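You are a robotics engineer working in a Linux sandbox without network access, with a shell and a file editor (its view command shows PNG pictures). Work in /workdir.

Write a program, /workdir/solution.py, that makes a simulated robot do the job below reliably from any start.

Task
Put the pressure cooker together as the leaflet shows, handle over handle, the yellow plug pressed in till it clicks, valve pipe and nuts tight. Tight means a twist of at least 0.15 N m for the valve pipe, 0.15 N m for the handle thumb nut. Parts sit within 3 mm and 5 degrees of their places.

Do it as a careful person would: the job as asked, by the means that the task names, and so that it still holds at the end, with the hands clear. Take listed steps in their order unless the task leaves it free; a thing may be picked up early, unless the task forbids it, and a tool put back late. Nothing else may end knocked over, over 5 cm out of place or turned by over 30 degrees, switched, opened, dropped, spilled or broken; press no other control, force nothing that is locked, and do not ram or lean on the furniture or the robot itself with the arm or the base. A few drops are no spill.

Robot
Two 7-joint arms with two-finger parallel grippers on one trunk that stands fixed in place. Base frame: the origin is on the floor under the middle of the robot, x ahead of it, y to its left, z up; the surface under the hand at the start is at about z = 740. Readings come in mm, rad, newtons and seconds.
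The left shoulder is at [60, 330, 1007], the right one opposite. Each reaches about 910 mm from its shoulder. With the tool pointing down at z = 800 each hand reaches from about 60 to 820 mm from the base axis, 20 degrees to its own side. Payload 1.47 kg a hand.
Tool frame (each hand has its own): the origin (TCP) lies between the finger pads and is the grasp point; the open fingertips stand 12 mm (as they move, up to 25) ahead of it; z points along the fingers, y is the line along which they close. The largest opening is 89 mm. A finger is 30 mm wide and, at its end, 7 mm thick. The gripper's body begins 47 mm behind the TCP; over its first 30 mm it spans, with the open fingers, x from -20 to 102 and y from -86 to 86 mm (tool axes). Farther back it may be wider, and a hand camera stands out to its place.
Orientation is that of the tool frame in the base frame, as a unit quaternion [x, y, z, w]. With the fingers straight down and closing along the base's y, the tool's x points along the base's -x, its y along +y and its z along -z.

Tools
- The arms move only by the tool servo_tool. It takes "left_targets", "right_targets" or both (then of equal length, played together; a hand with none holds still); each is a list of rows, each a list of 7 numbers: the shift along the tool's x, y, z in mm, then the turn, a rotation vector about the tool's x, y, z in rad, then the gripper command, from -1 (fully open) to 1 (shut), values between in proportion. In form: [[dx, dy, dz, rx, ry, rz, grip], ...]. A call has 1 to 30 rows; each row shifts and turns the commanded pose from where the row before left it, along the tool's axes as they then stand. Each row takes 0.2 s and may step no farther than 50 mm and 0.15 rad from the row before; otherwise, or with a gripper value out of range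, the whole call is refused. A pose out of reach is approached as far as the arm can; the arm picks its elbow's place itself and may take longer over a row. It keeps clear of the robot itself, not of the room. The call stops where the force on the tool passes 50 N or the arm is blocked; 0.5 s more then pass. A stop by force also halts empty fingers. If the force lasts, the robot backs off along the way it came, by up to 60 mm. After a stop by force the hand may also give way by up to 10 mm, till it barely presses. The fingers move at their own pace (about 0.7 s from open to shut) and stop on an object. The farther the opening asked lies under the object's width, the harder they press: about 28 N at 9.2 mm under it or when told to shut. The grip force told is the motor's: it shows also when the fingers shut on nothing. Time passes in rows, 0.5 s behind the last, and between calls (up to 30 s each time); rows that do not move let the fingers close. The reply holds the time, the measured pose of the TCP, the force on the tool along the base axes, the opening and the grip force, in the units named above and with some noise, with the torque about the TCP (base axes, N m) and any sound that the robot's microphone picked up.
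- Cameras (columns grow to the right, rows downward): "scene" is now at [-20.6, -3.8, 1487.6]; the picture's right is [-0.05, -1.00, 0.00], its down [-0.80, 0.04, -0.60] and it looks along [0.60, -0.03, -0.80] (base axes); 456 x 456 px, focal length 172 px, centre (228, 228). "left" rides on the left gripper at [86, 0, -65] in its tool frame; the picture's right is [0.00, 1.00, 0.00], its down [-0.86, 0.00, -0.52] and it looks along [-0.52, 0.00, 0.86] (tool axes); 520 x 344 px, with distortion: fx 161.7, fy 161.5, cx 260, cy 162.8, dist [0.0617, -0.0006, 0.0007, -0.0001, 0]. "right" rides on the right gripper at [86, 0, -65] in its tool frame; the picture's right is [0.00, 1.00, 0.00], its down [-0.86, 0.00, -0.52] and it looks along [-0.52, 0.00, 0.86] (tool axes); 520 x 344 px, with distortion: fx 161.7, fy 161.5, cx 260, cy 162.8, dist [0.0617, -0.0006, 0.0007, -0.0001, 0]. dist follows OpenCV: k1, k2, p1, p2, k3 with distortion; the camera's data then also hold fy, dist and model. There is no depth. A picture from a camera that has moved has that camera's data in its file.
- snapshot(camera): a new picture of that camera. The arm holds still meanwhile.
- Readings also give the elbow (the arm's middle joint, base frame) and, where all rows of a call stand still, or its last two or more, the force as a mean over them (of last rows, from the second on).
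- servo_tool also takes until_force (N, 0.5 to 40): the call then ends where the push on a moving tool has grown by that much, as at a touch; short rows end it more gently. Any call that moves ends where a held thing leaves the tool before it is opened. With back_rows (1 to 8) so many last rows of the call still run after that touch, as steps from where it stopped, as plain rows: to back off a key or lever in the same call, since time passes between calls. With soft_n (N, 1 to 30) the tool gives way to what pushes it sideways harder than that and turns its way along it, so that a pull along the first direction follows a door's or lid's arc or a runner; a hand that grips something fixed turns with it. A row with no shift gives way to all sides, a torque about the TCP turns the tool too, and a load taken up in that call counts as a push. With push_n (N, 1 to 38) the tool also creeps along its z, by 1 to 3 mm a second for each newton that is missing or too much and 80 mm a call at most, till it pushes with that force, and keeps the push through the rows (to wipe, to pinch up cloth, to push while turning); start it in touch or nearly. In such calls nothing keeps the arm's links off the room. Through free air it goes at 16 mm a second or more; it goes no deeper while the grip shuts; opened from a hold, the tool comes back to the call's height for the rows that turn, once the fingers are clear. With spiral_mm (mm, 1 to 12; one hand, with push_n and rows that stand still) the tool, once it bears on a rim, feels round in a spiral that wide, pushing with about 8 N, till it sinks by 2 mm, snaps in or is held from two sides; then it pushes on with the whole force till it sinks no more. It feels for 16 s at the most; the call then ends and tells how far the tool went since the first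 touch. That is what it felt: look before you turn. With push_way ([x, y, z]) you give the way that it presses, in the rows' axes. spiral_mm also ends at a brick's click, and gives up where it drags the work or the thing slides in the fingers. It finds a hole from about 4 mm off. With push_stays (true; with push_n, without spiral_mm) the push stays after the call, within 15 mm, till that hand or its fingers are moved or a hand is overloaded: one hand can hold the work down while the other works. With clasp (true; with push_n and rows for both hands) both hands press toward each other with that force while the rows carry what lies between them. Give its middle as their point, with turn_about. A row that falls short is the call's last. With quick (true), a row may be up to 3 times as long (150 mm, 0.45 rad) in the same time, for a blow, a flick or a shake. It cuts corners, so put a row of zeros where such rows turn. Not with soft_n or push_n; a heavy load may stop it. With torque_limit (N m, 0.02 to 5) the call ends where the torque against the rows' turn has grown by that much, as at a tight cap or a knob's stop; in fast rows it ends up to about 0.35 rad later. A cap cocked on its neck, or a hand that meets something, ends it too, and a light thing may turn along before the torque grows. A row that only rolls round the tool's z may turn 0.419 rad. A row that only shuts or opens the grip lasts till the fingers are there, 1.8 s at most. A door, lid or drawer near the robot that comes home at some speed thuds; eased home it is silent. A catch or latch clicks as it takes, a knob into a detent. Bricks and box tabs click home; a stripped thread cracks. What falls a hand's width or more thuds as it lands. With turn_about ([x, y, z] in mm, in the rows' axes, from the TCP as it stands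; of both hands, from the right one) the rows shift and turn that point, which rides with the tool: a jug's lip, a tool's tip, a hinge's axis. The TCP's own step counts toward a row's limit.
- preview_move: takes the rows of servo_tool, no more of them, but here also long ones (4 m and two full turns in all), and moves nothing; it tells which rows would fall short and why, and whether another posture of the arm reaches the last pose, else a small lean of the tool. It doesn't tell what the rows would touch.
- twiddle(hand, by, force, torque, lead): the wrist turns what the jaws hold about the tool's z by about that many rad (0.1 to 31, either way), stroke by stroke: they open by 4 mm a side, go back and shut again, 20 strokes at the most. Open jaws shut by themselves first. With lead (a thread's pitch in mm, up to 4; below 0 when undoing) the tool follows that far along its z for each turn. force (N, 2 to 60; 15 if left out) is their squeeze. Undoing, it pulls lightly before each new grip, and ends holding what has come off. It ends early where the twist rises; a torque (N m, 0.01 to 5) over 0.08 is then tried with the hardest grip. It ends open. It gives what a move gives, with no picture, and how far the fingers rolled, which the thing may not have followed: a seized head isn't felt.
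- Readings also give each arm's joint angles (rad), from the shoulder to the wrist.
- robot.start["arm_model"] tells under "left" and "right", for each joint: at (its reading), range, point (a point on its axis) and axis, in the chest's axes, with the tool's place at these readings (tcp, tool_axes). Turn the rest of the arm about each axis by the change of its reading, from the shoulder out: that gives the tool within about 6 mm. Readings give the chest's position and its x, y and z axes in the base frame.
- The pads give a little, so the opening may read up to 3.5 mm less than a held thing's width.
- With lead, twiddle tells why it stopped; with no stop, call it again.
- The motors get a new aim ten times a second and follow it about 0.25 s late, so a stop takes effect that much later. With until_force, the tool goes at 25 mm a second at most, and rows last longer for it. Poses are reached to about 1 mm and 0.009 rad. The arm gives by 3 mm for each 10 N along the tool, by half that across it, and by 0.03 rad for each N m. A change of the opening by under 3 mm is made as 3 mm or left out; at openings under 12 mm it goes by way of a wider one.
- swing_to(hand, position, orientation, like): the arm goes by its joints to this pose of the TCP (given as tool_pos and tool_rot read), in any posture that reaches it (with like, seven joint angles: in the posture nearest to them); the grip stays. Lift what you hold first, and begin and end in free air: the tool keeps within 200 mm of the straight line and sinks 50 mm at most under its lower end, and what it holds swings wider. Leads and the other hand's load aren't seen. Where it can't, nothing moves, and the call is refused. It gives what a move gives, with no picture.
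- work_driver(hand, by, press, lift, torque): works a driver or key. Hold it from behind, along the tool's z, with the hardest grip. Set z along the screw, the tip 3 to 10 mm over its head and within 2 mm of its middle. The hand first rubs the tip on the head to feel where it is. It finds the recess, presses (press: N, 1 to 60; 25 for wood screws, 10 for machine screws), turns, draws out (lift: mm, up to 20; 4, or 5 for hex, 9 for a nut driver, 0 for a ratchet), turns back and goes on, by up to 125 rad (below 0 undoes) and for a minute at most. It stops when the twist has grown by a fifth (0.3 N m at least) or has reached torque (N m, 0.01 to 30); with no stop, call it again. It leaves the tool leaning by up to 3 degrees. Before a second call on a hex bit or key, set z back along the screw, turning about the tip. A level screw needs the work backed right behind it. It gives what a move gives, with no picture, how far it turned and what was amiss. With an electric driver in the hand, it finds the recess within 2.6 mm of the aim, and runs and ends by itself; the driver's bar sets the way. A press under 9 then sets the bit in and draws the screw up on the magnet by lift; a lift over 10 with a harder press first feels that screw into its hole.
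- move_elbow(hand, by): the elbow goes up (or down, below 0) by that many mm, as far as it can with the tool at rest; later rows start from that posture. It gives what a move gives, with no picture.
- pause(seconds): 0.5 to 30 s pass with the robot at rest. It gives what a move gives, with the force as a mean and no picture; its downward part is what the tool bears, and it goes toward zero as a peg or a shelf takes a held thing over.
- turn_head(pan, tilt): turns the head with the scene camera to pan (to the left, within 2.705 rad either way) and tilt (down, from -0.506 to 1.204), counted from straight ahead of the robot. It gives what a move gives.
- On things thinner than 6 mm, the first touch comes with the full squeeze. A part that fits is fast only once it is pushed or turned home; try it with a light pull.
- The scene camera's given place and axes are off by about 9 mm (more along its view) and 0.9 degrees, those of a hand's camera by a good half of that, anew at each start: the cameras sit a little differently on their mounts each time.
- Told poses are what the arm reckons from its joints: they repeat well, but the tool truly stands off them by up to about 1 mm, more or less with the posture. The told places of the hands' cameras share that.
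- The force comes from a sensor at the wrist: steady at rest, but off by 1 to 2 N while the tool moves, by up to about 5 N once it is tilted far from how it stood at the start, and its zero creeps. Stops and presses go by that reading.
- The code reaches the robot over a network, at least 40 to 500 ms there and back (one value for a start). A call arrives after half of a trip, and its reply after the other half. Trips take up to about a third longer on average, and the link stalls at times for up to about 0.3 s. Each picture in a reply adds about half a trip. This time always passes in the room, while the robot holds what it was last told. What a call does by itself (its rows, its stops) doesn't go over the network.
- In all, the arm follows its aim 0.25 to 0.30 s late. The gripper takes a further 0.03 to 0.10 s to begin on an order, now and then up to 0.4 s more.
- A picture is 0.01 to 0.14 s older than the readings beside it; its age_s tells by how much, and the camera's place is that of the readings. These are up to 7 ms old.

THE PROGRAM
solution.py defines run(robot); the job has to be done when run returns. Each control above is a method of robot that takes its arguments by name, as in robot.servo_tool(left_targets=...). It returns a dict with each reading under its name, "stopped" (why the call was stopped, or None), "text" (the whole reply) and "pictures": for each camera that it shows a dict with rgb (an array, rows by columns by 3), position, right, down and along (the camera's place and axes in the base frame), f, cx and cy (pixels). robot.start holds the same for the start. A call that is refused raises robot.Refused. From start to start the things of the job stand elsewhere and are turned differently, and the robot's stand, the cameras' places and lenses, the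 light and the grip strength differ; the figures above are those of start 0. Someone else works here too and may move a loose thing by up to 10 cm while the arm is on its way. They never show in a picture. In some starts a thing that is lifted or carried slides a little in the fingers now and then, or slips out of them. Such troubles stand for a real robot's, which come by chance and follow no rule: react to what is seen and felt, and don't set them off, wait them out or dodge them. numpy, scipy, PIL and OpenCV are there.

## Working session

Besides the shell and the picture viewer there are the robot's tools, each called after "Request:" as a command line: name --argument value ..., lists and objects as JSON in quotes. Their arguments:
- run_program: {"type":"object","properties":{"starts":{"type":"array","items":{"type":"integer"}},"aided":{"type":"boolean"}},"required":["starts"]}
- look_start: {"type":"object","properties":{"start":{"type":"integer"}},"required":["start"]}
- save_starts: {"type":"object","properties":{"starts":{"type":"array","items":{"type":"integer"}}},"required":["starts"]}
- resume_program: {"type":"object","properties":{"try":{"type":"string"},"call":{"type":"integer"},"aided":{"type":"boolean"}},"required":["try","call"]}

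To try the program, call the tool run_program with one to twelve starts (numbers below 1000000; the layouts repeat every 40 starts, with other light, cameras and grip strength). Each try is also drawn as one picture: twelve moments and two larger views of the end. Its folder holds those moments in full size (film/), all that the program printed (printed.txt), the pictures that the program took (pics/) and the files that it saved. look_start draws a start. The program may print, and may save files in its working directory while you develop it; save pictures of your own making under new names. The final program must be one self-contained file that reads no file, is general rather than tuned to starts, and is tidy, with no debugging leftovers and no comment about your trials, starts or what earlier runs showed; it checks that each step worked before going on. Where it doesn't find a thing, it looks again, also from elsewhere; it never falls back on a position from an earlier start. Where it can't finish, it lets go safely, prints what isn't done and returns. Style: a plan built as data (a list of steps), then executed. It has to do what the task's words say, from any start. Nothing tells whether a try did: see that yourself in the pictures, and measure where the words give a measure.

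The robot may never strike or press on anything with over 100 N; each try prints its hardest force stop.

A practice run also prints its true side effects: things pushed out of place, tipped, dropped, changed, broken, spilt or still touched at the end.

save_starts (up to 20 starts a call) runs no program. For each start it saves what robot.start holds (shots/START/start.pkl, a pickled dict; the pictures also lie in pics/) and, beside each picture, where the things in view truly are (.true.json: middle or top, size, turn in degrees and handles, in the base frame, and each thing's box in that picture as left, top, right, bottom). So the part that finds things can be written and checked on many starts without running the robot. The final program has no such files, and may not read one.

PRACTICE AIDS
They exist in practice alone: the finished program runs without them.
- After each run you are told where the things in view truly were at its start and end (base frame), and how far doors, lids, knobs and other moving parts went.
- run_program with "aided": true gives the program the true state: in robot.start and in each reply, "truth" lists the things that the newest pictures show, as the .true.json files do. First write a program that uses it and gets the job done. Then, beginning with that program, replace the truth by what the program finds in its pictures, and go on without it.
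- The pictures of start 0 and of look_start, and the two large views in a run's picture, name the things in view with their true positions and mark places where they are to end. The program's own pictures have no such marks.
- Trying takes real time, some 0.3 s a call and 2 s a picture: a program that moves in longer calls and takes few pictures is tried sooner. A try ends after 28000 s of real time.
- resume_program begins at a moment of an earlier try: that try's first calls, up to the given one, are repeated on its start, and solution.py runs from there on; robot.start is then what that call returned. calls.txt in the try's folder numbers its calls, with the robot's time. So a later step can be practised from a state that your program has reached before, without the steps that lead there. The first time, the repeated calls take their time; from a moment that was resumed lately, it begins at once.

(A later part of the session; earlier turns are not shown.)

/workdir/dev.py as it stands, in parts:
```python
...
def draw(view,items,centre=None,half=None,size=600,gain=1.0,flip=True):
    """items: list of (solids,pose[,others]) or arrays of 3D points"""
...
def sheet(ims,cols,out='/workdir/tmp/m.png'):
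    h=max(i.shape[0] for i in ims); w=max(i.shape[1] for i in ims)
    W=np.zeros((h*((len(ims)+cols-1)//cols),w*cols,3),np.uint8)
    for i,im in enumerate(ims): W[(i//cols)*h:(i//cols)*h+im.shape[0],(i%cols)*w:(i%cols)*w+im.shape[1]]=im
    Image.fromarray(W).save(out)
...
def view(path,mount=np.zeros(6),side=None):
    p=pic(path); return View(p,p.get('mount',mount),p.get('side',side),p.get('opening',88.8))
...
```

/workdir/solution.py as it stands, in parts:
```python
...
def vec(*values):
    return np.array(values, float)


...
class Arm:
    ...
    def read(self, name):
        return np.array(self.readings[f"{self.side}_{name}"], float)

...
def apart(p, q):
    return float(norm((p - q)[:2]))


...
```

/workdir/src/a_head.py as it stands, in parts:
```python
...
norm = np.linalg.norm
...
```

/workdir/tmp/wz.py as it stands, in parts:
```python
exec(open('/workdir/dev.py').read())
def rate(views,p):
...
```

Request:
run_program --starts '[167,178,179,180,181,182,183,184,185,186,187,188]'

```text
start 167: the program ran to its end; ended at 1821 s after 1056 calls; force stops 0; side effects: none; picture: runs/083_start167/film.png
truly, at the start (base frame, mm): small pressure cooker pot middle [674.0, -9.0, 805.0], turned -15.0 degrees; lid gasket middle [715.0, -335.0, 756.0], turned -90.0 degrees; small pressure cooker lid middle [694.0, 282.0, 767.0], turned 179.0 degrees; valve washer middle [740.0, -300.0, 753.0], turned -90.0 degrees; valve weight middle [675.0, -335.0, 757.0], turned -90.0 degrees; lid handle middle [542.0, 284.0, 753.0], turned -91.0 degrees; safety plug middle [561.0, -358.0, 752.0], turned -177.0 degrees; valve pipe middle [825.0, -194.0, 751.0], turned -154.0 degrees; handle thumb nut middle [534.0, -183.0, 748.0], turned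 26.0 degrees; handle thumb nut middle [560.0, -395.0, 752.0], turned -90.0 degrees
truly, at the end (base frame, mm): small pressure cooker pot middle [529.0, 41.0, 805.0], turned 115.0 degrees; small pressure cooker lid middle [548.0, -4.0, 876.0], turned 114.0 degrees; valve weight middle [557.0, -25.0, 919.0], turned -95.0 degrees; lid handle middle [493.0, 120.0, 879.0], turned 115.0 degrees; beige tray middle [665.0, -335.0, 746.0], turned -90.0 degrees; brown tray middle [667.0, 283.0, 746.0], turned -91.0 degrees
The plug is home, and its click was heard.
screw the valve pipe tight: the valve pipe did not go on its seat
screw the valve pipe tight: the fingers missed the valve pipe on its thread
The valve pipe has taken a twist of 0.24 N m.
The nut has taken a twist of 0.23 N m.
The nut has taken a twist of 0.24 N m.
The pressure cooker is put together.

start 178: the program ran to its end; ended at 1310 s after 809 calls; force stops 0; side effects: none; picture: runs/083_start178/film.png
truly, at the start (base frame, mm): small pressure cooker pot middle [713.0, -92.0, 805.0], turned 1.0 degrees; lid gasket middle [663.0, -396.0, 756.0], turned -91.0 degrees; small pressure cooker lid middle [643.0, 174.0, 767.0], turned -171.0 degrees; valve washer middle [689.0, -361.0, 753.0], turned -91.0 degrees; valve weight middle [623.0, -395.0, 757.0], turned -91.0 degrees; lid handle middle [493.0, 148.0, 753.0], turned -81.0 degrees; safety plug middle [491.0, -382.0, 752.0], turned 177.0 degrees; valve pipe middle [682.0, -431.0, 759.0], turned -91.0 degrees; handle thumb nut middle [514.0, -236.0, 748.0], turned -52.0 degrees; handle thumb nut middle [503.0, -478.0, 752.0], turned 123.0 degrees; brown tray middle [616.0, 169.0, 746.0], turned -81.0 degrees
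truly, at the end (base frame, mm): small pressure cooker pot middle [507.0, -51.0, 805.0], turned 120.0 degrees; small pressure cooker lid middle [530.0, -94.0, 876.0], turned 120.0 degrees; valve washer middle [542.0, -114.0, 890.0], turned -111.0 degrees; valve weight middle [542.0, -114.0, 919.0], turned -95.0 degrees; lid handle middle [464.0, 23.0, 879.0], turned 119.0 degrees; safety plug middle [567.0, -158.0, 884.0], turned -117.0 degrees; valve pipe middle [542.0, -114.0, 907.0], turned 43.0 degrees; handle thumb nut middle [475.0, 4.0, 890.0], turned 85.0 degrees; handle thumb nut middle [495.0, -33.0, 890.0], turned -15.0 degrees; beige tray middle [613.0, -395.0, 746.0], turned -91.0 degrees; brown tray middle [616.0, 169.0, 746.0], turned -81.0 degrees
The plug is home, and its click was heard.
The valve pipe has taken a twist of 0.26 N m.
The nut has taken a twist of 0.23 N m.
The nut has taken a twist of 0.24 N m.
The pressure cooker is put together.

start 179: the program ran to its end; ended at 1378 s after 863 calls; force stops 0; side effects: none; picture: runs/083_start179/film.png
truly, at the start (base frame, mm): small pressure cooker pot middle [676.0, 46.0, 805.0], turned -176.0 degrees; lid gasket middle [712.0, -287.0, 756.0], turned -91.0 degrees; small pressure cooker lid middle [704.0, 386.0, 767.0], turned -176.0 degrees; valve washer middle [738.0, -252.0, 753.0], turned -91.0 degrees; valve weight middle [672.0, -286.0, 757.0], turned -91.0 degrees; lid handle middle [553.0, 375.0, 753.0], turned -86.0 degrees; safety plug middle [594.0, -264.0, 752.0], turned 35.0 degrees; valve pipe middle [731.0, -322.0, 759.0], turned -91.0 degrees; handle thumb nut middle [550.0, -196.0, 752.0], turned -99.0 degrees; handle thumb nut middle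 [553.0, -375.0, 752.0], turned -116.0 degrees
truly, at the end (base frame, mm): small pressure cooker pot middle [515.0, 39.0, 805.0], turned 126.0 degrees; small pressure cooker lid middle [541.0, -1.0, 876.0], turned 126.0 degrees; valve washer middle [555.0, -20.0, 890.0], turned -88.0 degrees; valve weight middle [555.0, -19.0, 919.0], turned -97.0 degrees; lid handle middle [463.0, 110.0, 879.0], turned 125.0 degrees; safety plug middle [584.0, -60.0, 884.0], turned -131.0 degrees; valve pipe middle [554.0, -20.0, 907.0], turned 34.0 degrees; handle thumb nut middle [500.0, 57.0, 890.0], turned 49.0 degrees; brown tray middle [677.0, 384.0, 746.0], turned -86.0 degrees; beige tray middle [662.0, -285.0, 746.0], turned -91.0 degrees
The plug is home, and its click was heard.
The valve pipe has taken a twist of 0.24 N m.
screw the inner thumb nut tight: the nut is no longer where it was seen
The nut has taken a twist of 0.24 N m.
The nut has taken a twist of 0.22 N m.
The pressure cooker is put together.

start 180: the program ran to its end; ended at 1293 s after 791 calls; force stops 0; side effects: none; picture: runs/083_start180/film.png
truly, at the start (base frame, mm): small pressure cooker pot middle [636.0, 90.0, 805.0], turned 178.0 degrees; lid gasket middle [665.0, -235.0, 756.0], turned -90.0 degrees; small pressure cooker lid middle [669.0, 369.0, 767.0], turned 57.0 degrees; valve washer middle [690.0, -200.0, 753.0], turned -90.0 degrees; valve weight middle [625.0, -235.0, 757.0], turned -90.0 degrees; lid handle middle [480.0, 395.0, 753.0], turned -101.0 degrees; safety plug middle [519.0, -185.0, 752.0], turned 65.0 degrees; valve pipe middle [685.0, -270.0, 759.0], turned -90.0 degrees; handle thumb nut middle [479.0, -286.0, 752.0], turned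 -81.0 degrees; handle thumb nut middle [523.0, -316.0, 752.0], turned 126.0 degrees; beige tray middle [615.0, -235.0, 746.0], turned -90.0 degrees
truly, at the end (base frame, mm): small pressure cooker pot middle [507.0, 63.0, 805.0], turned 118.0 degrees; small pressure cooker lid middle [528.0, 23.0, 876.0], turned 118.0 degrees; valve weight middle [539.0, 3.0, 919.0], turned -93.0 degrees; lid handle middle [465.0, 143.0, 879.0], turned 118.0 degrees; brown tray middle [603.0, 372.0, 746.0], turned -101.0 degrees; yellow t-shirt middle [712.0, -501.0, 762.0], its own corners (two of the hem, then the upper outer ends) [[661.0, -524.0, 743.0], [716.0, -495.0, 742.0], [744.0, -562.0, 741.0], [668.0, -386.0, 741.0]], the middle of its top edge [757.0, -465.0, 742.0], 22% lying open; beige tray middle [615.0, -235.0, 746.0], turned -90.0 degrees
stand the pot within reach: the pot is no longer where it was seen
The plug is home, and its click was heard.
The valve pipe has taken a twist of 0.22 N m.
The nut has taken a twist of 0.22 N m.
The nut has taken a twist of 0.21 N m.
The pressure cooker is put together.

start 181: the program ran to its end; ended at 1285 s after 828 calls; force stops 0; side effects: none; picture: runs/083_start181/film.png
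truly, at the start (base frame, mm): small pressure cooker pot middle [711.0, -51.0, 805.0], turned -7.0 degrees; lid gasket middle [665.0, -385.0, 756.0], turned -90.0 degrees; small pressure cooker lid middle [642.0, 221.0, 767.0], turned -178.0 degrees; valve washer middle [690.0, -350.0, 753.0], turned -90.0 degrees; valve weight middle [625.0, -385.0, 757.0], turned -90.0 degrees; lid handle middle [490.0, 216.0, 753.0], turned -88.0 degrees; safety plug middle [526.0, -467.0, 752.0], turned -77.0 degrees; valve pipe middle [685.0, -420.0, 759.0], turned -90.0 degrees; handle thumb nut middle [510.0, -208.0, 748.0], turned 70.0 degrees; handle thumb nut middle [491.0, -420.0, 752.0], turned -96.0 degrees; beige tray middle [615.0, -385.0, 746.0], turned -90.0 degrees; brown tray middle [615.0, 220.0, 746.0], turned -88.0 degrees
truly, at the end (base frame, mm): small pressure cooker pot middle [506.0, 48.0, 805.0], turned 115.0 degrees; small pressure cooker lid middle [526.0, 8.0, 876.0], turned 115.0 degrees; valve weight middle [536.0, -13.0, 919.0], turned -94.0 degrees; lid handle middle [468.0, 130.0, 879.0], turned 116.0 degrees; beige tray middle [615.0, -385.0, 746.0], turned -90.0 degrees; brown tray middle [615.0, 220.0, 746.0], turned -88.0 degrees; yellow t-shirt middle [711.0, -651.0, 762.0], its own corners (two of the hem, then the upper outer ends) [[661.0, -674.0, 743.0], [715.0, -645.0, 742.0], [744.0, -712.0, 741.0], [668.0, -536.0, 741.0]], the middle of its top edge [757.0, -615.0, 742.0], 22% lying open
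The plug is home, and its click was heard.
The valve pipe has taken a twist of 0.24 N m.
The nut has taken a twist of 0.24 N m.
The nut has taken a twist of 0.24 N m.
The pressure cooker is put together.

start 182: the program ran to its end; ended at 1522 s after 850 calls; force stops 0; side effects: none; picture: runs/083_start182/film.png
truly, at the start (base frame, mm): small pressure cooker pot middle [648.0, -4.0, 805.0], turned -22.0 degrees; lid gasket middle [665.0, -285.0, 756.0], turned -90.0 degrees; small pressure cooker lid middle [647.0, 323.0, 767.0], turned 176.0 degrees; valve washer middle [690.0, -250.0, 753.0], turned -90.0 degrees; valve weight middle [625.0, -285.0, 757.0], turned -90.0 degrees; lid handle middle [496.0, 333.0, 753.0], turned -94.0 degrees; safety plug middle [513.0, -308.0, 752.0], turned 152.0 degrees; valve pipe middle [685.0, -320.0, 759.0], turned -90.0 degrees; handle thumb nut middle [464.0, -253.0, 752.0], turned -143.0 degrees; handle thumb nut middle [537.0, -242.0, 752.0], turned -82.0 degrees; brown tray middle [620.0, 325.0, 746.0], turned -94.0 degrees; beige tray middle [615.0, -285.0, 746.0], turned -90.0 degrees
truly, at the end (base frame, mm): small pressure cooker pot middle [510.0, 48.0, 805.0], turned 116.0 degrees; small pressure cooker lid middle [529.0, 8.0, 876.0], turned 116.0 degrees; valve washer middle [540.0, -13.0, 890.0], turned -92.0 degrees; valve weight middle [539.0, -12.0, 919.0], turned -90.0 degrees; lid handle middle [469.0, 130.0, 879.0], turned 115.0 degrees; brown tray middle [620.0, 325.0, 746.0], turned -94.0 degrees; beige tray middle [615.0, -285.0, 746.0], turned -90.0 degrees; yellow t-shirt middle [712.0, -551.0, 762.0], its own corners (two of the hem, then the upper outer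 ends) [[661.0, -574.0, 743.0], [716.0, -545.0, 742.0], [744.0, -612.0, 741.0], [668.0, -436.0, 741.0]], the middle of its top edge [757.0, -515.0, 742.0], 22% lying open
The plug is home, and its click was heard.
The valve pipe has taken a twist of 0.25 N m.
The nut has taken a twist of 0.26 N m.
The nut has taken a twist of 0.22 N m.
The pressure cooker is put together.

start 183: the program ran to its end; ended at 1319 s after 836 calls; force stops 0; side effects: none; picture: runs/083_start183/film.png
truly, at the start (base frame, mm): small pressure cooker pot middle [638.0, 143.0, 805.0], turned -104.0 degrees; lid gasket middle [713.0, -205.0, 756.0], turned -90.0 degrees; small pressure cooker lid middle [710.0, 501.0, 767.0], turned 173.0 degrees; valve washer middle [738.0, -170.0, 753.0], turned -90.0 degrees; valve weight middle [673.0, -205.0, 757.0], turned -90.0 degrees; lid handle middle [559.0, 519.0, 753.0], turned -97.0 degrees; safety plug middle [580.0, -186.0, 752.0], turned 139.0 degrees; valve pipe middle [733.0, -240.0, 759.0], turned -90.0 degrees; handle thumb nut middle [521.0, -146.0, 752.0], turned -27.0 degrees; handle thumb nut middle [548.0, -292.0, 752.0], turned -180.0 degrees
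truly, at the end (base frame, mm): small pressure cooker pot middle [520.0, 91.0, 805.0], turned 119.0 degrees; small pressure cooker lid middle [543.0, 47.0, 876.0], turned 119.0 degrees; valve washer middle [554.0, 27.0, 890.0], turned -68.0 degrees; valve weight middle [554.0, 27.0, 919.0], turned -91.0 degrees; lid handle middle [477.0, 166.0, 879.0], turned 119.0 degrees; valve pipe middle [554.0, 27.0, 907.0], turned 52.0 degrees; brown tray middle [683.0, 505.0, 746.0], turned -97.0 degrees; yellow t-shirt middle [762.0, -451.0, 762.0], its own corners (two of the hem, then the upper outer ends) [[711.0, -474.0, 743.0], [766.0, -445.0, 742.0], [794.0, -512.0, 741.0], [718.0, -336.0, 741.0]], the middle of its top edge [807.0, -415.0, 742.0], 22% lying open
The plug is home, and its click was heard.
The valve pipe has taken a twist of 0.23 N m.
The nut has taken a twist of 0.23 N m.
The nut has taken a twist of 0.21 N m.
The pressure cooker is put together.

start 184: the program ran to its end; ended at 1474 s after 889 calls; force stops 0; side effects: none; picture: runs/083_start184/film.png
truly, at the start (base frame, mm): small pressure cooker pot middle [593.0, 19.0, 805.0], turned 35.0 degrees; lid gasket middle [665.0, -285.0, 756.0], turned -90.0 degrees; small pressure cooker lid middle [650.0, 381.0, 767.0], turned -173.0 degrees; valve washer middle [690.0, -250.0, 753.0], turned -90.0 degrees; valve weight middle [625.0, -285.0, 757.0], turned -90.0 degrees; lid handle middle [484.0, 325.0, 753.0], turned -82.0 degrees; safety plug middle [517.0, -244.0, 752.0], turned 8.0 degrees; valve pipe middle [685.0, -320.0, 759.0], turned -90.0 degrees; handle thumb nut middle [498.0, -184.0, 752.0], turned 63.0 degrees; handle thumb nut middle [508.0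, -323.0, 752.0], turned -3.0 degrees
truly, at the end (base frame, mm): small pressure cooker pot middle [505.0, 42.0, 805.0], turned 113.0 degrees; small pressure cooker lid middle [522.0, -3.0, 876.0], turned 112.0 degrees; valve washer middle [531.0, -25.0, 890.0], turned -99.0 degrees; valve weight middle [531.0, -24.0, 919.0], turned -98.0 degrees; lid handle middle [471.0, 123.0, 879.0], turned 112.0 degrees; safety plug middle [549.0, -71.0, 884.0], turned -117.0 degrees; valve pipe middle [530.0, -25.0, 907.0], turned 35.0 degrees; handle thumb nut middle [479.0, 101.0, 890.0], turned 136.0 degrees; handle thumb nut middle [495.0, 63.0, 890.0], turned 114.0 degrees; brown tray middle [624.0, 378.0, 746.0], turned -83.0 degrees; beige tray middle [615.0, -285.0, 746.0], turned -90.0 degrees; yellow t-shirt middle [712.0, -550.0, 762.0], its own corners (two of the hem, then the upper outer ends) [[661.0, -573.0, 743.0], [716.0, -544.0, 742.0], [744.0, -612.0, 741.0], [668.0, -435.0, 741.0]], the middle of its top edge [757.0, -515.0, 742.0], 22% lying open
The plug is home, and its click was heard.
The valve pipe has taken a twist of 0.25 N m.
The nut has taken a twist of 0.23 N m.
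screw the outer thumb nut tight: the nut is no longer where it was seen
The nut has taken a twist of 0.26 N m.
The pressure cooker is put together.

start 185: the program ran to its end; ended at 1250 s after 793 calls; force stops 0; side effects: none; picture: runs/083_start185/film.png
truly, at the start (base frame, mm): small pressure cooker pot middle [709.0, -35.0, 805.0], turned 179.0 degrees; lid gasket middle [715.0, -335.0, 756.0], turned -90.0 degrees; small pressure cooker lid middle [704.0, 299.0, 767.0], turned -160.0 degrees; valve washer middle [740.0, -300.0, 753.0], turned -90.0 degrees; valve weight middle [675.0, -335.0, 757.0], turned -90.0 degrees; lid handle middle [562.0, 247.0, 753.0], turned -70.0 degrees; safety plug middle [565.0, -335.0, 754.0], turned -90.0 degrees; valve pipe middle [735.0, -370.0, 759.0], turned -90.0 degrees; handle thumb nut middle [552.0, -248.0, 752.0], turned 24.0 degrees; handle thumb nut middle [594.0, -401.0, 752.0], turned -102.0 degrees; brown tray middle [679.0, 290.0, 746.0], turned -70.0 degrees; beige tray middle [665.0, -335.0, 746.0], turned -90.0 degrees
truly, at the end (base frame, mm): small pressure cooker pot middle [524.0, 41.0, 805.0], turned 118.0 degrees; small pressure cooker lid middle [546.0, -2.0, 876.0], turned 118.0 degrees; valve weight middle [557.0, -22.0, 919.0], turned -91.0 degrees; lid handle middle [483.0, 118.0, 879.0], turned 117.0 degrees; handle thumb nut middle [493.0, 97.0, 890.0], turned 35.0 degrees; beige tray middle [665.0, -335.0, 746.0], turned -90.0 degrees; brown tray middle [679.0, 290.0, 746.0], turned -70.0 degrees
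The plug is home, and its click was heard.
The valve pipe has taken a twist of 0.24 N m.
The nut has taken a twist of 0.24 N m.
The nut has taken a twist of 0.27 N m.
The pressure cooker is put together.

start 186: the program ran to its end; ended at 1503 s after 844 calls; force stops 0; side effects: none; picture: runs/083_start186/film.png
truly, at the start (base frame, mm): small pressure cooker pot middle [704.0, -26.0, 805.0], turned -85.0 degrees; lid gasket middle [715.0, -335.0, 756.0], turned -90.0 degrees; small pressure cooker lid middle [696.0, 317.0, 767.0], turned -170.0 degrees; valve washer middle [740.0, -300.0, 753.0], turned -90.0 degrees; valve weight middle [675.0, -335.0, 757.0], turned -90.0 degrees; lid handle middle [547.0, 290.0, 753.0], turned -80.0 degrees; safety plug middle [548.0, -383.0, 752.0], turned 74.0 degrees; valve pipe middle [735.0, -370.0, 759.0], turned -90.0 degrees; handle thumb nut middle [517.0, -257.0, 752.0], turned 4.0 degrees; handle thumb nut middle [564.0, -425.0, 752.0], turned -99.0 degrees; beige tray middle [665.0, -335.0, 746.0], turned -90.0 degrees
truly, at the end (base frame, mm): small pressure cooker pot middle [519.0, 41.0, 805.0], turned 121.0 degrees; small pressure cooker lid middle [541.0, 0.0, 876.0], turned 120.0 degrees; valve washer middle [553.0, -21.0, 890.0], turned -91.0 degrees; valve weight middle [553.0, -20.0, 919.0], turned -92.0 degrees; lid handle middle [472.0, 116.0, 879.0], turned 120.0 degrees; valve pipe middle [552.0, -21.0, 907.0], turned 40.0 degrees; handle thumb nut middle [484.0, 97.0, 890.0], turned 143.0 degrees; handle thumb nut middle [505.0, 61.0, 890.0], turned 116.0 degrees; beige tray middle [665.0, -336.0, 746.0], turned -90.0 degrees; brown tray middle [670.0,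 312.0, 746.0], turned -80.0 degrees
The plug is home, and its click was heard.
The valve pipe has taken a twist of 0.25 N m.
The nut has taken a twist of 0.21 N m.
The nut has taken a twist of 0.25 N m.
The pressure cooker is put together.

start 187: the program ran to its end; ended at 1389 s after 874 calls; force stops 0; side effects: none; picture: runs/083_start187/film.png
truly, at the start (base frame, mm): small pressure cooker pot middle [670.0, 100.0, 805.0], turned -156.0 degrees; lid gasket middle [665.0, -235.0, 756.0], turned -90.0 degrees; small pressure cooker lid middle [654.0, 411.0, 767.0], turned 177.0 degrees; valve washer middle [690.0, -200.0, 753.0], turned -90.0 degrees; valve weight middle [625.0, -235.0, 757.0], turned -90.0 degrees; lid handle middle [502.0, 418.0, 753.0], turned -93.0 degrees; safety plug middle [497.0, -316.0, 752.0], turned 113.0 degrees; valve pipe middle [685.0, -270.0, 759.0], turned -90.0 degrees; handle thumb nut middle [515.0, -92.0, 748.0], turned 46.0 degrees; handle thumb nut middle [521.0, -274.0, 752.0], turned 116.0 degrees
truly, at the end (base frame, mm): small pressure cooker pot middle [504.0, 134.0, 805.0], turned 119.0 degrees; small pressure cooker lid middle [525.0, 91.0, 876.0], turned 119.0 degrees; valve washer middle [537.0, 71.0, 890.0], turned -90.0 degrees; valve weight middle [537.0, 71.0, 919.0], turned -91.0 degrees; lid handle middle [460.0, 210.0, 879.0], turned 119.0 degrees; safety plug middle [561.0, 27.0, 884.0], turned 59.0 degrees; valve pipe middle [537.0, 71.0, 907.0], turned 51.0 degrees; handle thumb nut middle [471.0, 190.0, 890.0], turned -86.0 degrees; handle thumb nut middle [491.0, 153.0, 890.0], turned -122.0 degrees; brown tray middle [627.0, 412.0, 746.0], turned -93.0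 degrees; yellow t-shirt middle [712.0, -501.0, 762.0], its own corners (two of the hem, then the upper outer ends) [[661.0, -524.0, 743.0], [716.0, -495.0, 742.0], [744.0, -562.0, 741.0], [668.0, -386.0, 741.0]], the middle of its top edge [757.0, -465.0, 742.0], 22% lying open; beige tray middle [616.0, -235.0, 746.0], turned -90.0 degrees
The plug is home, and its click was heard.
The valve pipe has taken a twist of 0.24 N m.
screw the inner thumb nut tight: the nut is no longer where it was seen
The nut has taken a twist of 0.28 N m.
The nut has taken a twist of 0.28 N m.
The pressure cooker is put together.

start 188: the program ran to its end; ended at 1612 s after 956 calls; force stops 0; side effects: none; picture: runs/083_start188/film.png
truly, at the start (base frame, mm): small pressure cooker pot middle [686.0, 9.0, 805.0], turned -11.0 degrees; lid gasket middle [714.0, -291.0, 756.0], turned -92.0 degrees; small pressure cooker lid middle [700.0, 353.0, 767.0], turned -177.0 degrees; valve washer middle [740.0, -257.0, 753.0], turned -92.0 degrees; valve weight middle [674.0, -290.0, 757.0], turned -92.0 degrees; lid handle middle [548.0, 344.0, 753.0], turned -87.0 degrees; safety plug middle [564.0, -286.0, 754.0], turned -92.0 degrees; valve pipe middle [733.0, -327.0, 759.0], turned -92.0 degrees; handle thumb nut middle [584.0, -228.0, 752.0], turned -140.0 degrees; handle thumb nut middle [557.0, -346.0, 752.0], turned -92.0 degrees; beige tray middle [664.0, -289.0, 746.0], turned -92.0 degrees; brown tray middle [673.0, 351.0, 746.0], turned -87.0 degrees
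truly, at the end (base frame, mm): small pressure cooker pot middle [515.0, 44.0, 805.0], turned 118.0 degrees; small pressure cooker lid middle [535.0, 2.0, 876.0], turned 118.0 degrees; valve washer middle [546.0, -19.0, 890.0], turned -97.0 degrees; valve weight middle [546.0, -18.0, 919.0], turned -130.0 degrees; lid handle middle [473.0, 122.0, 879.0], turned 116.0 degrees; brown tray middle [673.0, 351.0, 746.0], turned -87.0 degrees; beige tray middle [664.0, -289.0, 746.0], turned -92.0 degrees
The plug is home, and its click was heard.
The valve pipe has taken a twist of 0.28 N m.
put the weight on: the right arm did not get through: stopped in row 5 (right hand): the held thing left the tool; the commanded pose is now the measured one
The nut has taken a twist of 0.29 N m.
The nut has taken a twist of 0.21 N m.
The pressure cooker is put together.
```

```bash
cd /workdir && cmp solution.py runs/083_start188/solution.py && echo same && cp solution.py tmp/solution_083.py && rm -rf tmp/src_083 && cp -r src tmp/src_083 && cat tmp/endv.py && python3 tmp/endv.py 83
```

```text
same
import sys,glob,cv2,numpy as np,json
ims=[]
for d in sorted(glob.glob(f'/workdir/runs/{sys.argv[1]}_start*')):
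    f=sorted(glob.glob(d+'/pics/*_right.png'),key=lambda f:int(f.split('/')[-1].split('_')[0]))[-1]
    im=cv2.imread(f)[10:190,70:450]; ims.append(cv2.putText(im.copy(),d.split('start')[1],(5,20),0,.6,(0,0,255),2))
ims+=[0*ims[0]]*(-len(ims)%4)
cv2.imwrite('/workdir/tmp/m.png',np.vstack([np.hstack(ims[i:i+4]) for i in range(0,len(ims),4)]))Traceback (most recent call last):
  File "/workdir/tmp/endv.py", line 6, in <module>
    ims+=[0*ims[0]]*(-len(ims)%4)
            ~~~^^^
IndexError: list index out of range
```

View /workdir/tmp/m.png

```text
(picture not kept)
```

```bash
cd /workdir && python3 tmp/endv.py 083 && python3 - <<'EOF'
import numpy as np
# true end places as reported: pot middle+yaw, lid middle+yaw, handle yaw
R={167:((529,41),115,(548,-4),114,115),178:((507,-51),120,(530,-94),120,119),179:((515,39),126,(541,-1),126,125),180:((507,63),118,(528,23),118,118),181:((506,48),115,(526,8),115,116),182:((510,48),116,(529,8),116,115),183:((520,91),119,(543,47),119,119),184:((505,42),113,(522,-3),112,112),185:((524,41),118,(546,-2),118,117),186:((519,41),121,(541,0),120,120),187:((504,134),119,(525,91),119,119),188:((515,44),118,(535,2),118,116)}
u=lambda a:np.array([np.cos(np.radians(a)),np.sin(np.radians(a))])
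for s,(p,a,l,b,h) in R.items(): print(s,'lid off axis %.1f mm'%np.linalg.norm((p-70.3*u(a))-(l-23.4*u(b))),'lid yaw',b-a,'handle yaw',h-a)
EOF
```

```text
167 lid off axis 2.9 mm lid yaw -1 handle yaw 0
178 lid off axis 2.4 mm lid yaw 0 handle yaw -1
179 lid off axis 2.6 mm lid yaw 0 handle yaw -1
180 lid off axis 1.7 mm lid yaw 0 handle yaw 0
181 lid off axis 2.5 mm lid yaw 0 handle yaw 1
182 lid off axis 2.7 mm lid yaw 0 handle yaw -1
183 lid off axis 3.0 mm lid yaw 0 handle yaw 0
184 lid off axis 2.6 mm lid yaw -1 handle yaw -1
185 lid off axis 1.6 mm lid yaw 0 handle yaw -1
186 lid off axis 2.7 mm lid yaw -1 handle yaw -1
187 lid off axis 2.6 mm lid yaw 0 handle yaw 0
188 lid off axis 2.1 mm lid yaw 0 handle yaw -2
```

View /workdir/tmp/m.png

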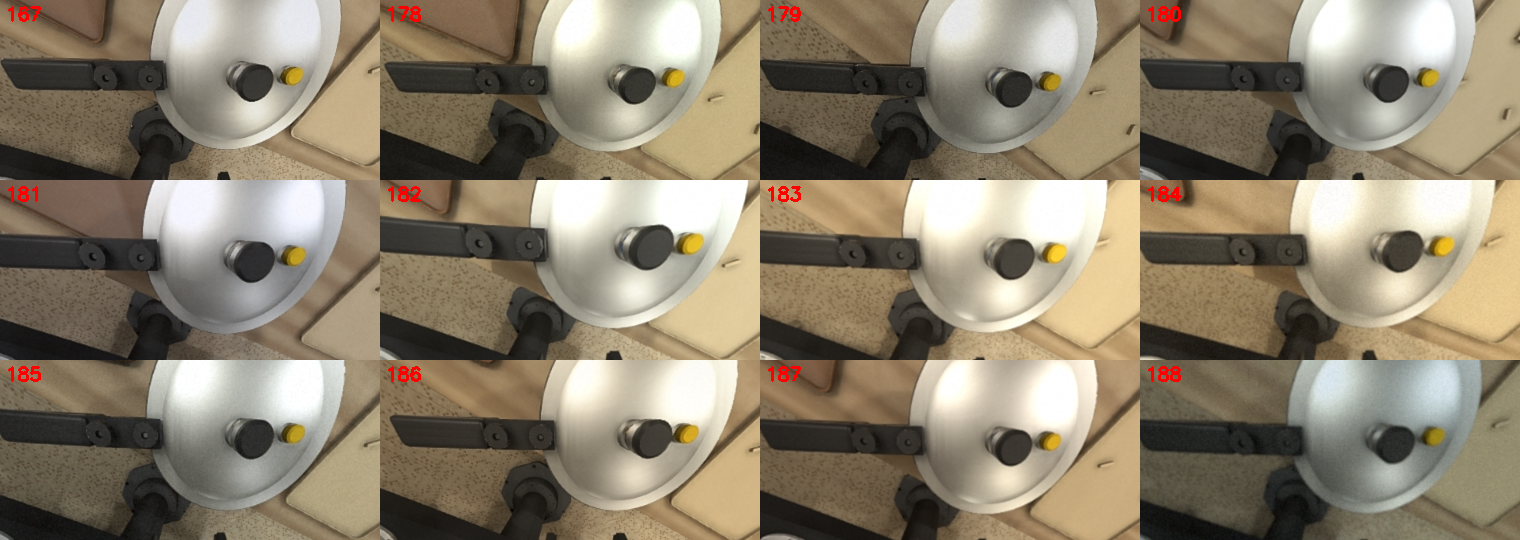

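View /workdir/runs/083_start167/film.png

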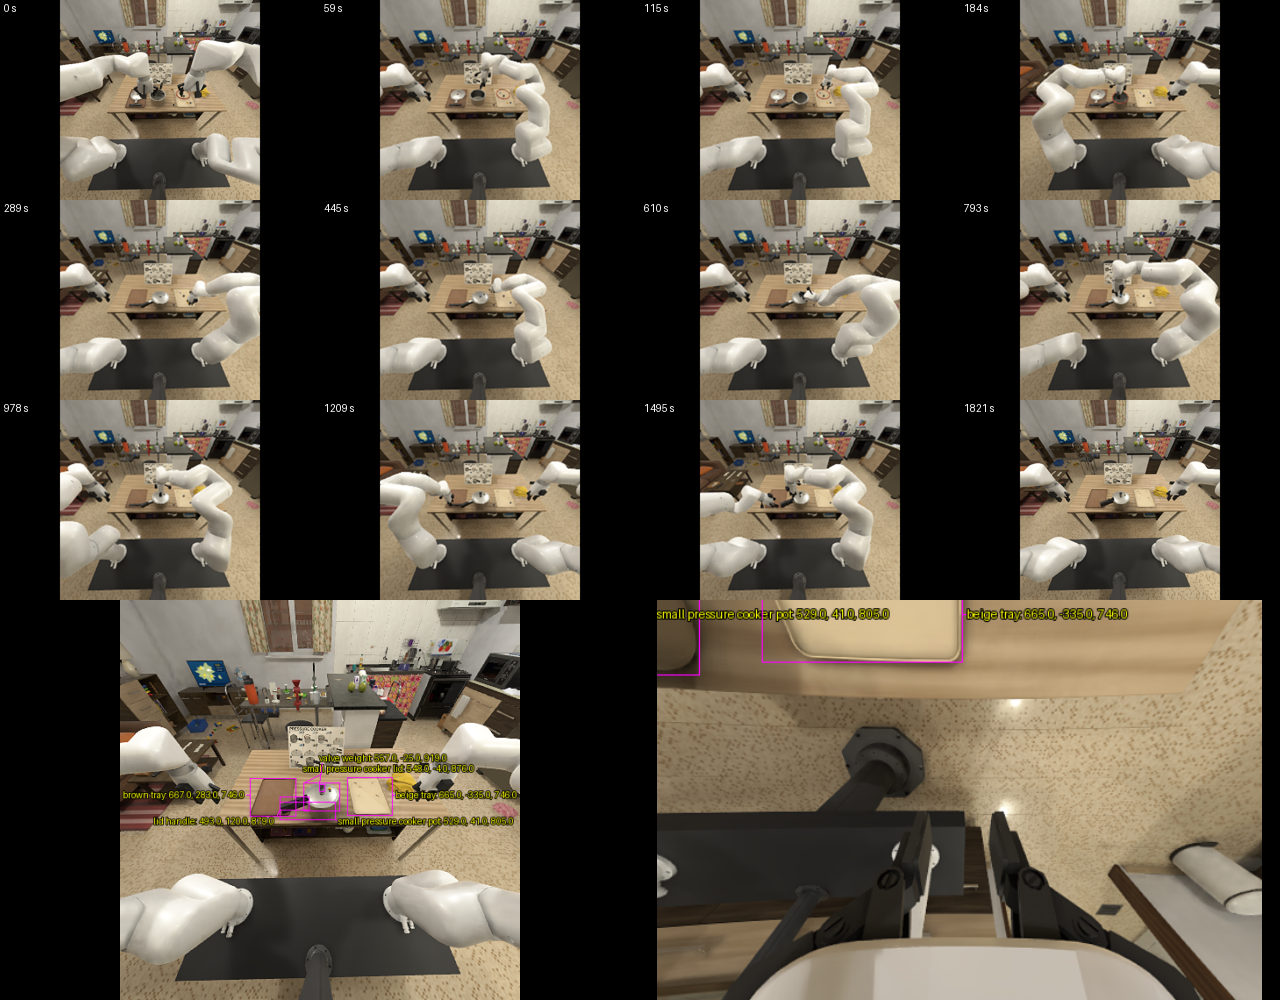

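```bash
cd /workdir && grep -nE "open\(|pickle|truth|import os|import sys|debug|TODO|start [0-9]|trial" solution.py; awk 'length>120' solution.py; wc -l solution.py; python3 - <<'EOF'
import ast,re
s=open('/workdir/solution.py').read(); t=ast.parse(s)
names=[n.name for n in ast.walk(t) if isinstance(n,(ast.FunctionDef,ast.ClassDef))]+[x.id for n in t.body if isinstance(n,ast.Assign) for g in n.targets for x in ast.walk(g) if isinstance(x,ast.Name)]
print('unused:',[n for n in set(names) if len(re.findall(r'\b'+n+r'\b',s))<2])
EOF
python3 - <<'EOF'
exec(open('/workdir/dev.py').read())
def shots(d):
    T={int(l.split()[0]):float(l.split()[1]) for l in open(d+'/calls.txt')}
    fs=sorted(glob.glob(d+'/pics/*_right.png'),key=lambda f:int(f.split('/')[-1].split('_')[0]))
    return [(T.get(int(f.split('/')[-1].split('_')[0]),0),f) for f in fs]
ims=[]
c=(557,-25,893)
sel=[(t,f) for t,f in shots('/workdir/runs/083_start167') if 520<t<1120 and apart(view(f).camera.p,vec(*c))<130 and view(f).camera.p[2]<1110]
for t,f in [sel[i] for i in np.linspace(0,len(sel)-1,12).astype(int)]:
    im=draw(view(f),[],centre=c,half=36,size=240); ims.append(cv2.putText(im,f'167 {t:.0f}s',(4,18),0,.55,(255,0,0),2))
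sheet(ims,6)
EOF
grep -n -i "thud" runs/083_start*/calls.txt runs/083_start*/printed.txt | head
```

```text
2123 solution.py
unused: ['__matmul__', 'run']
```

View /workdir/tmp/m.png

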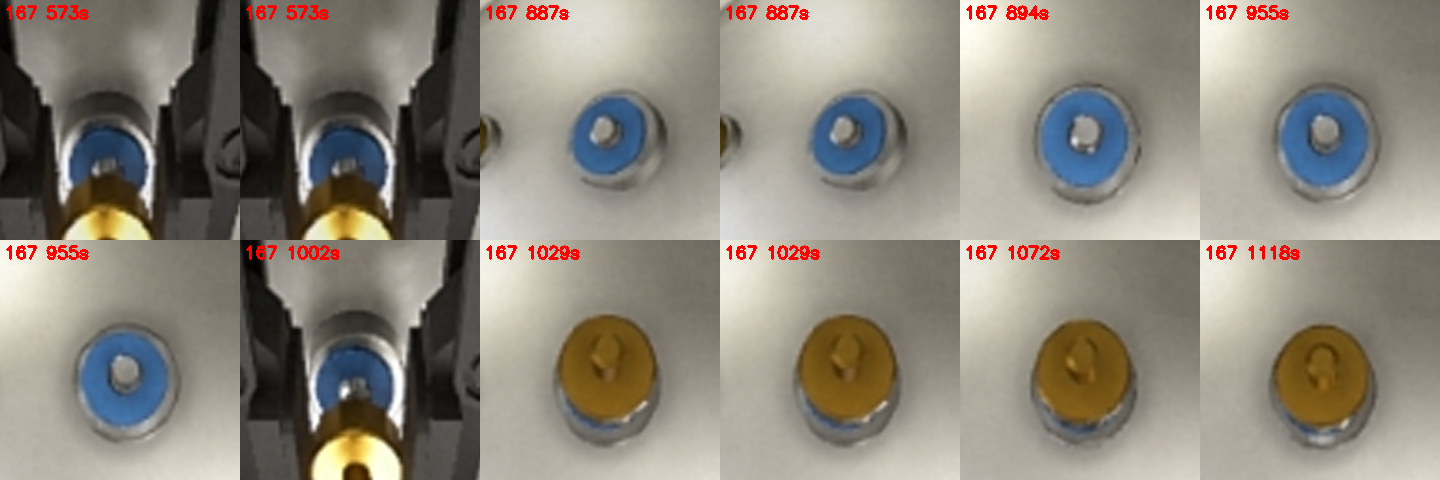

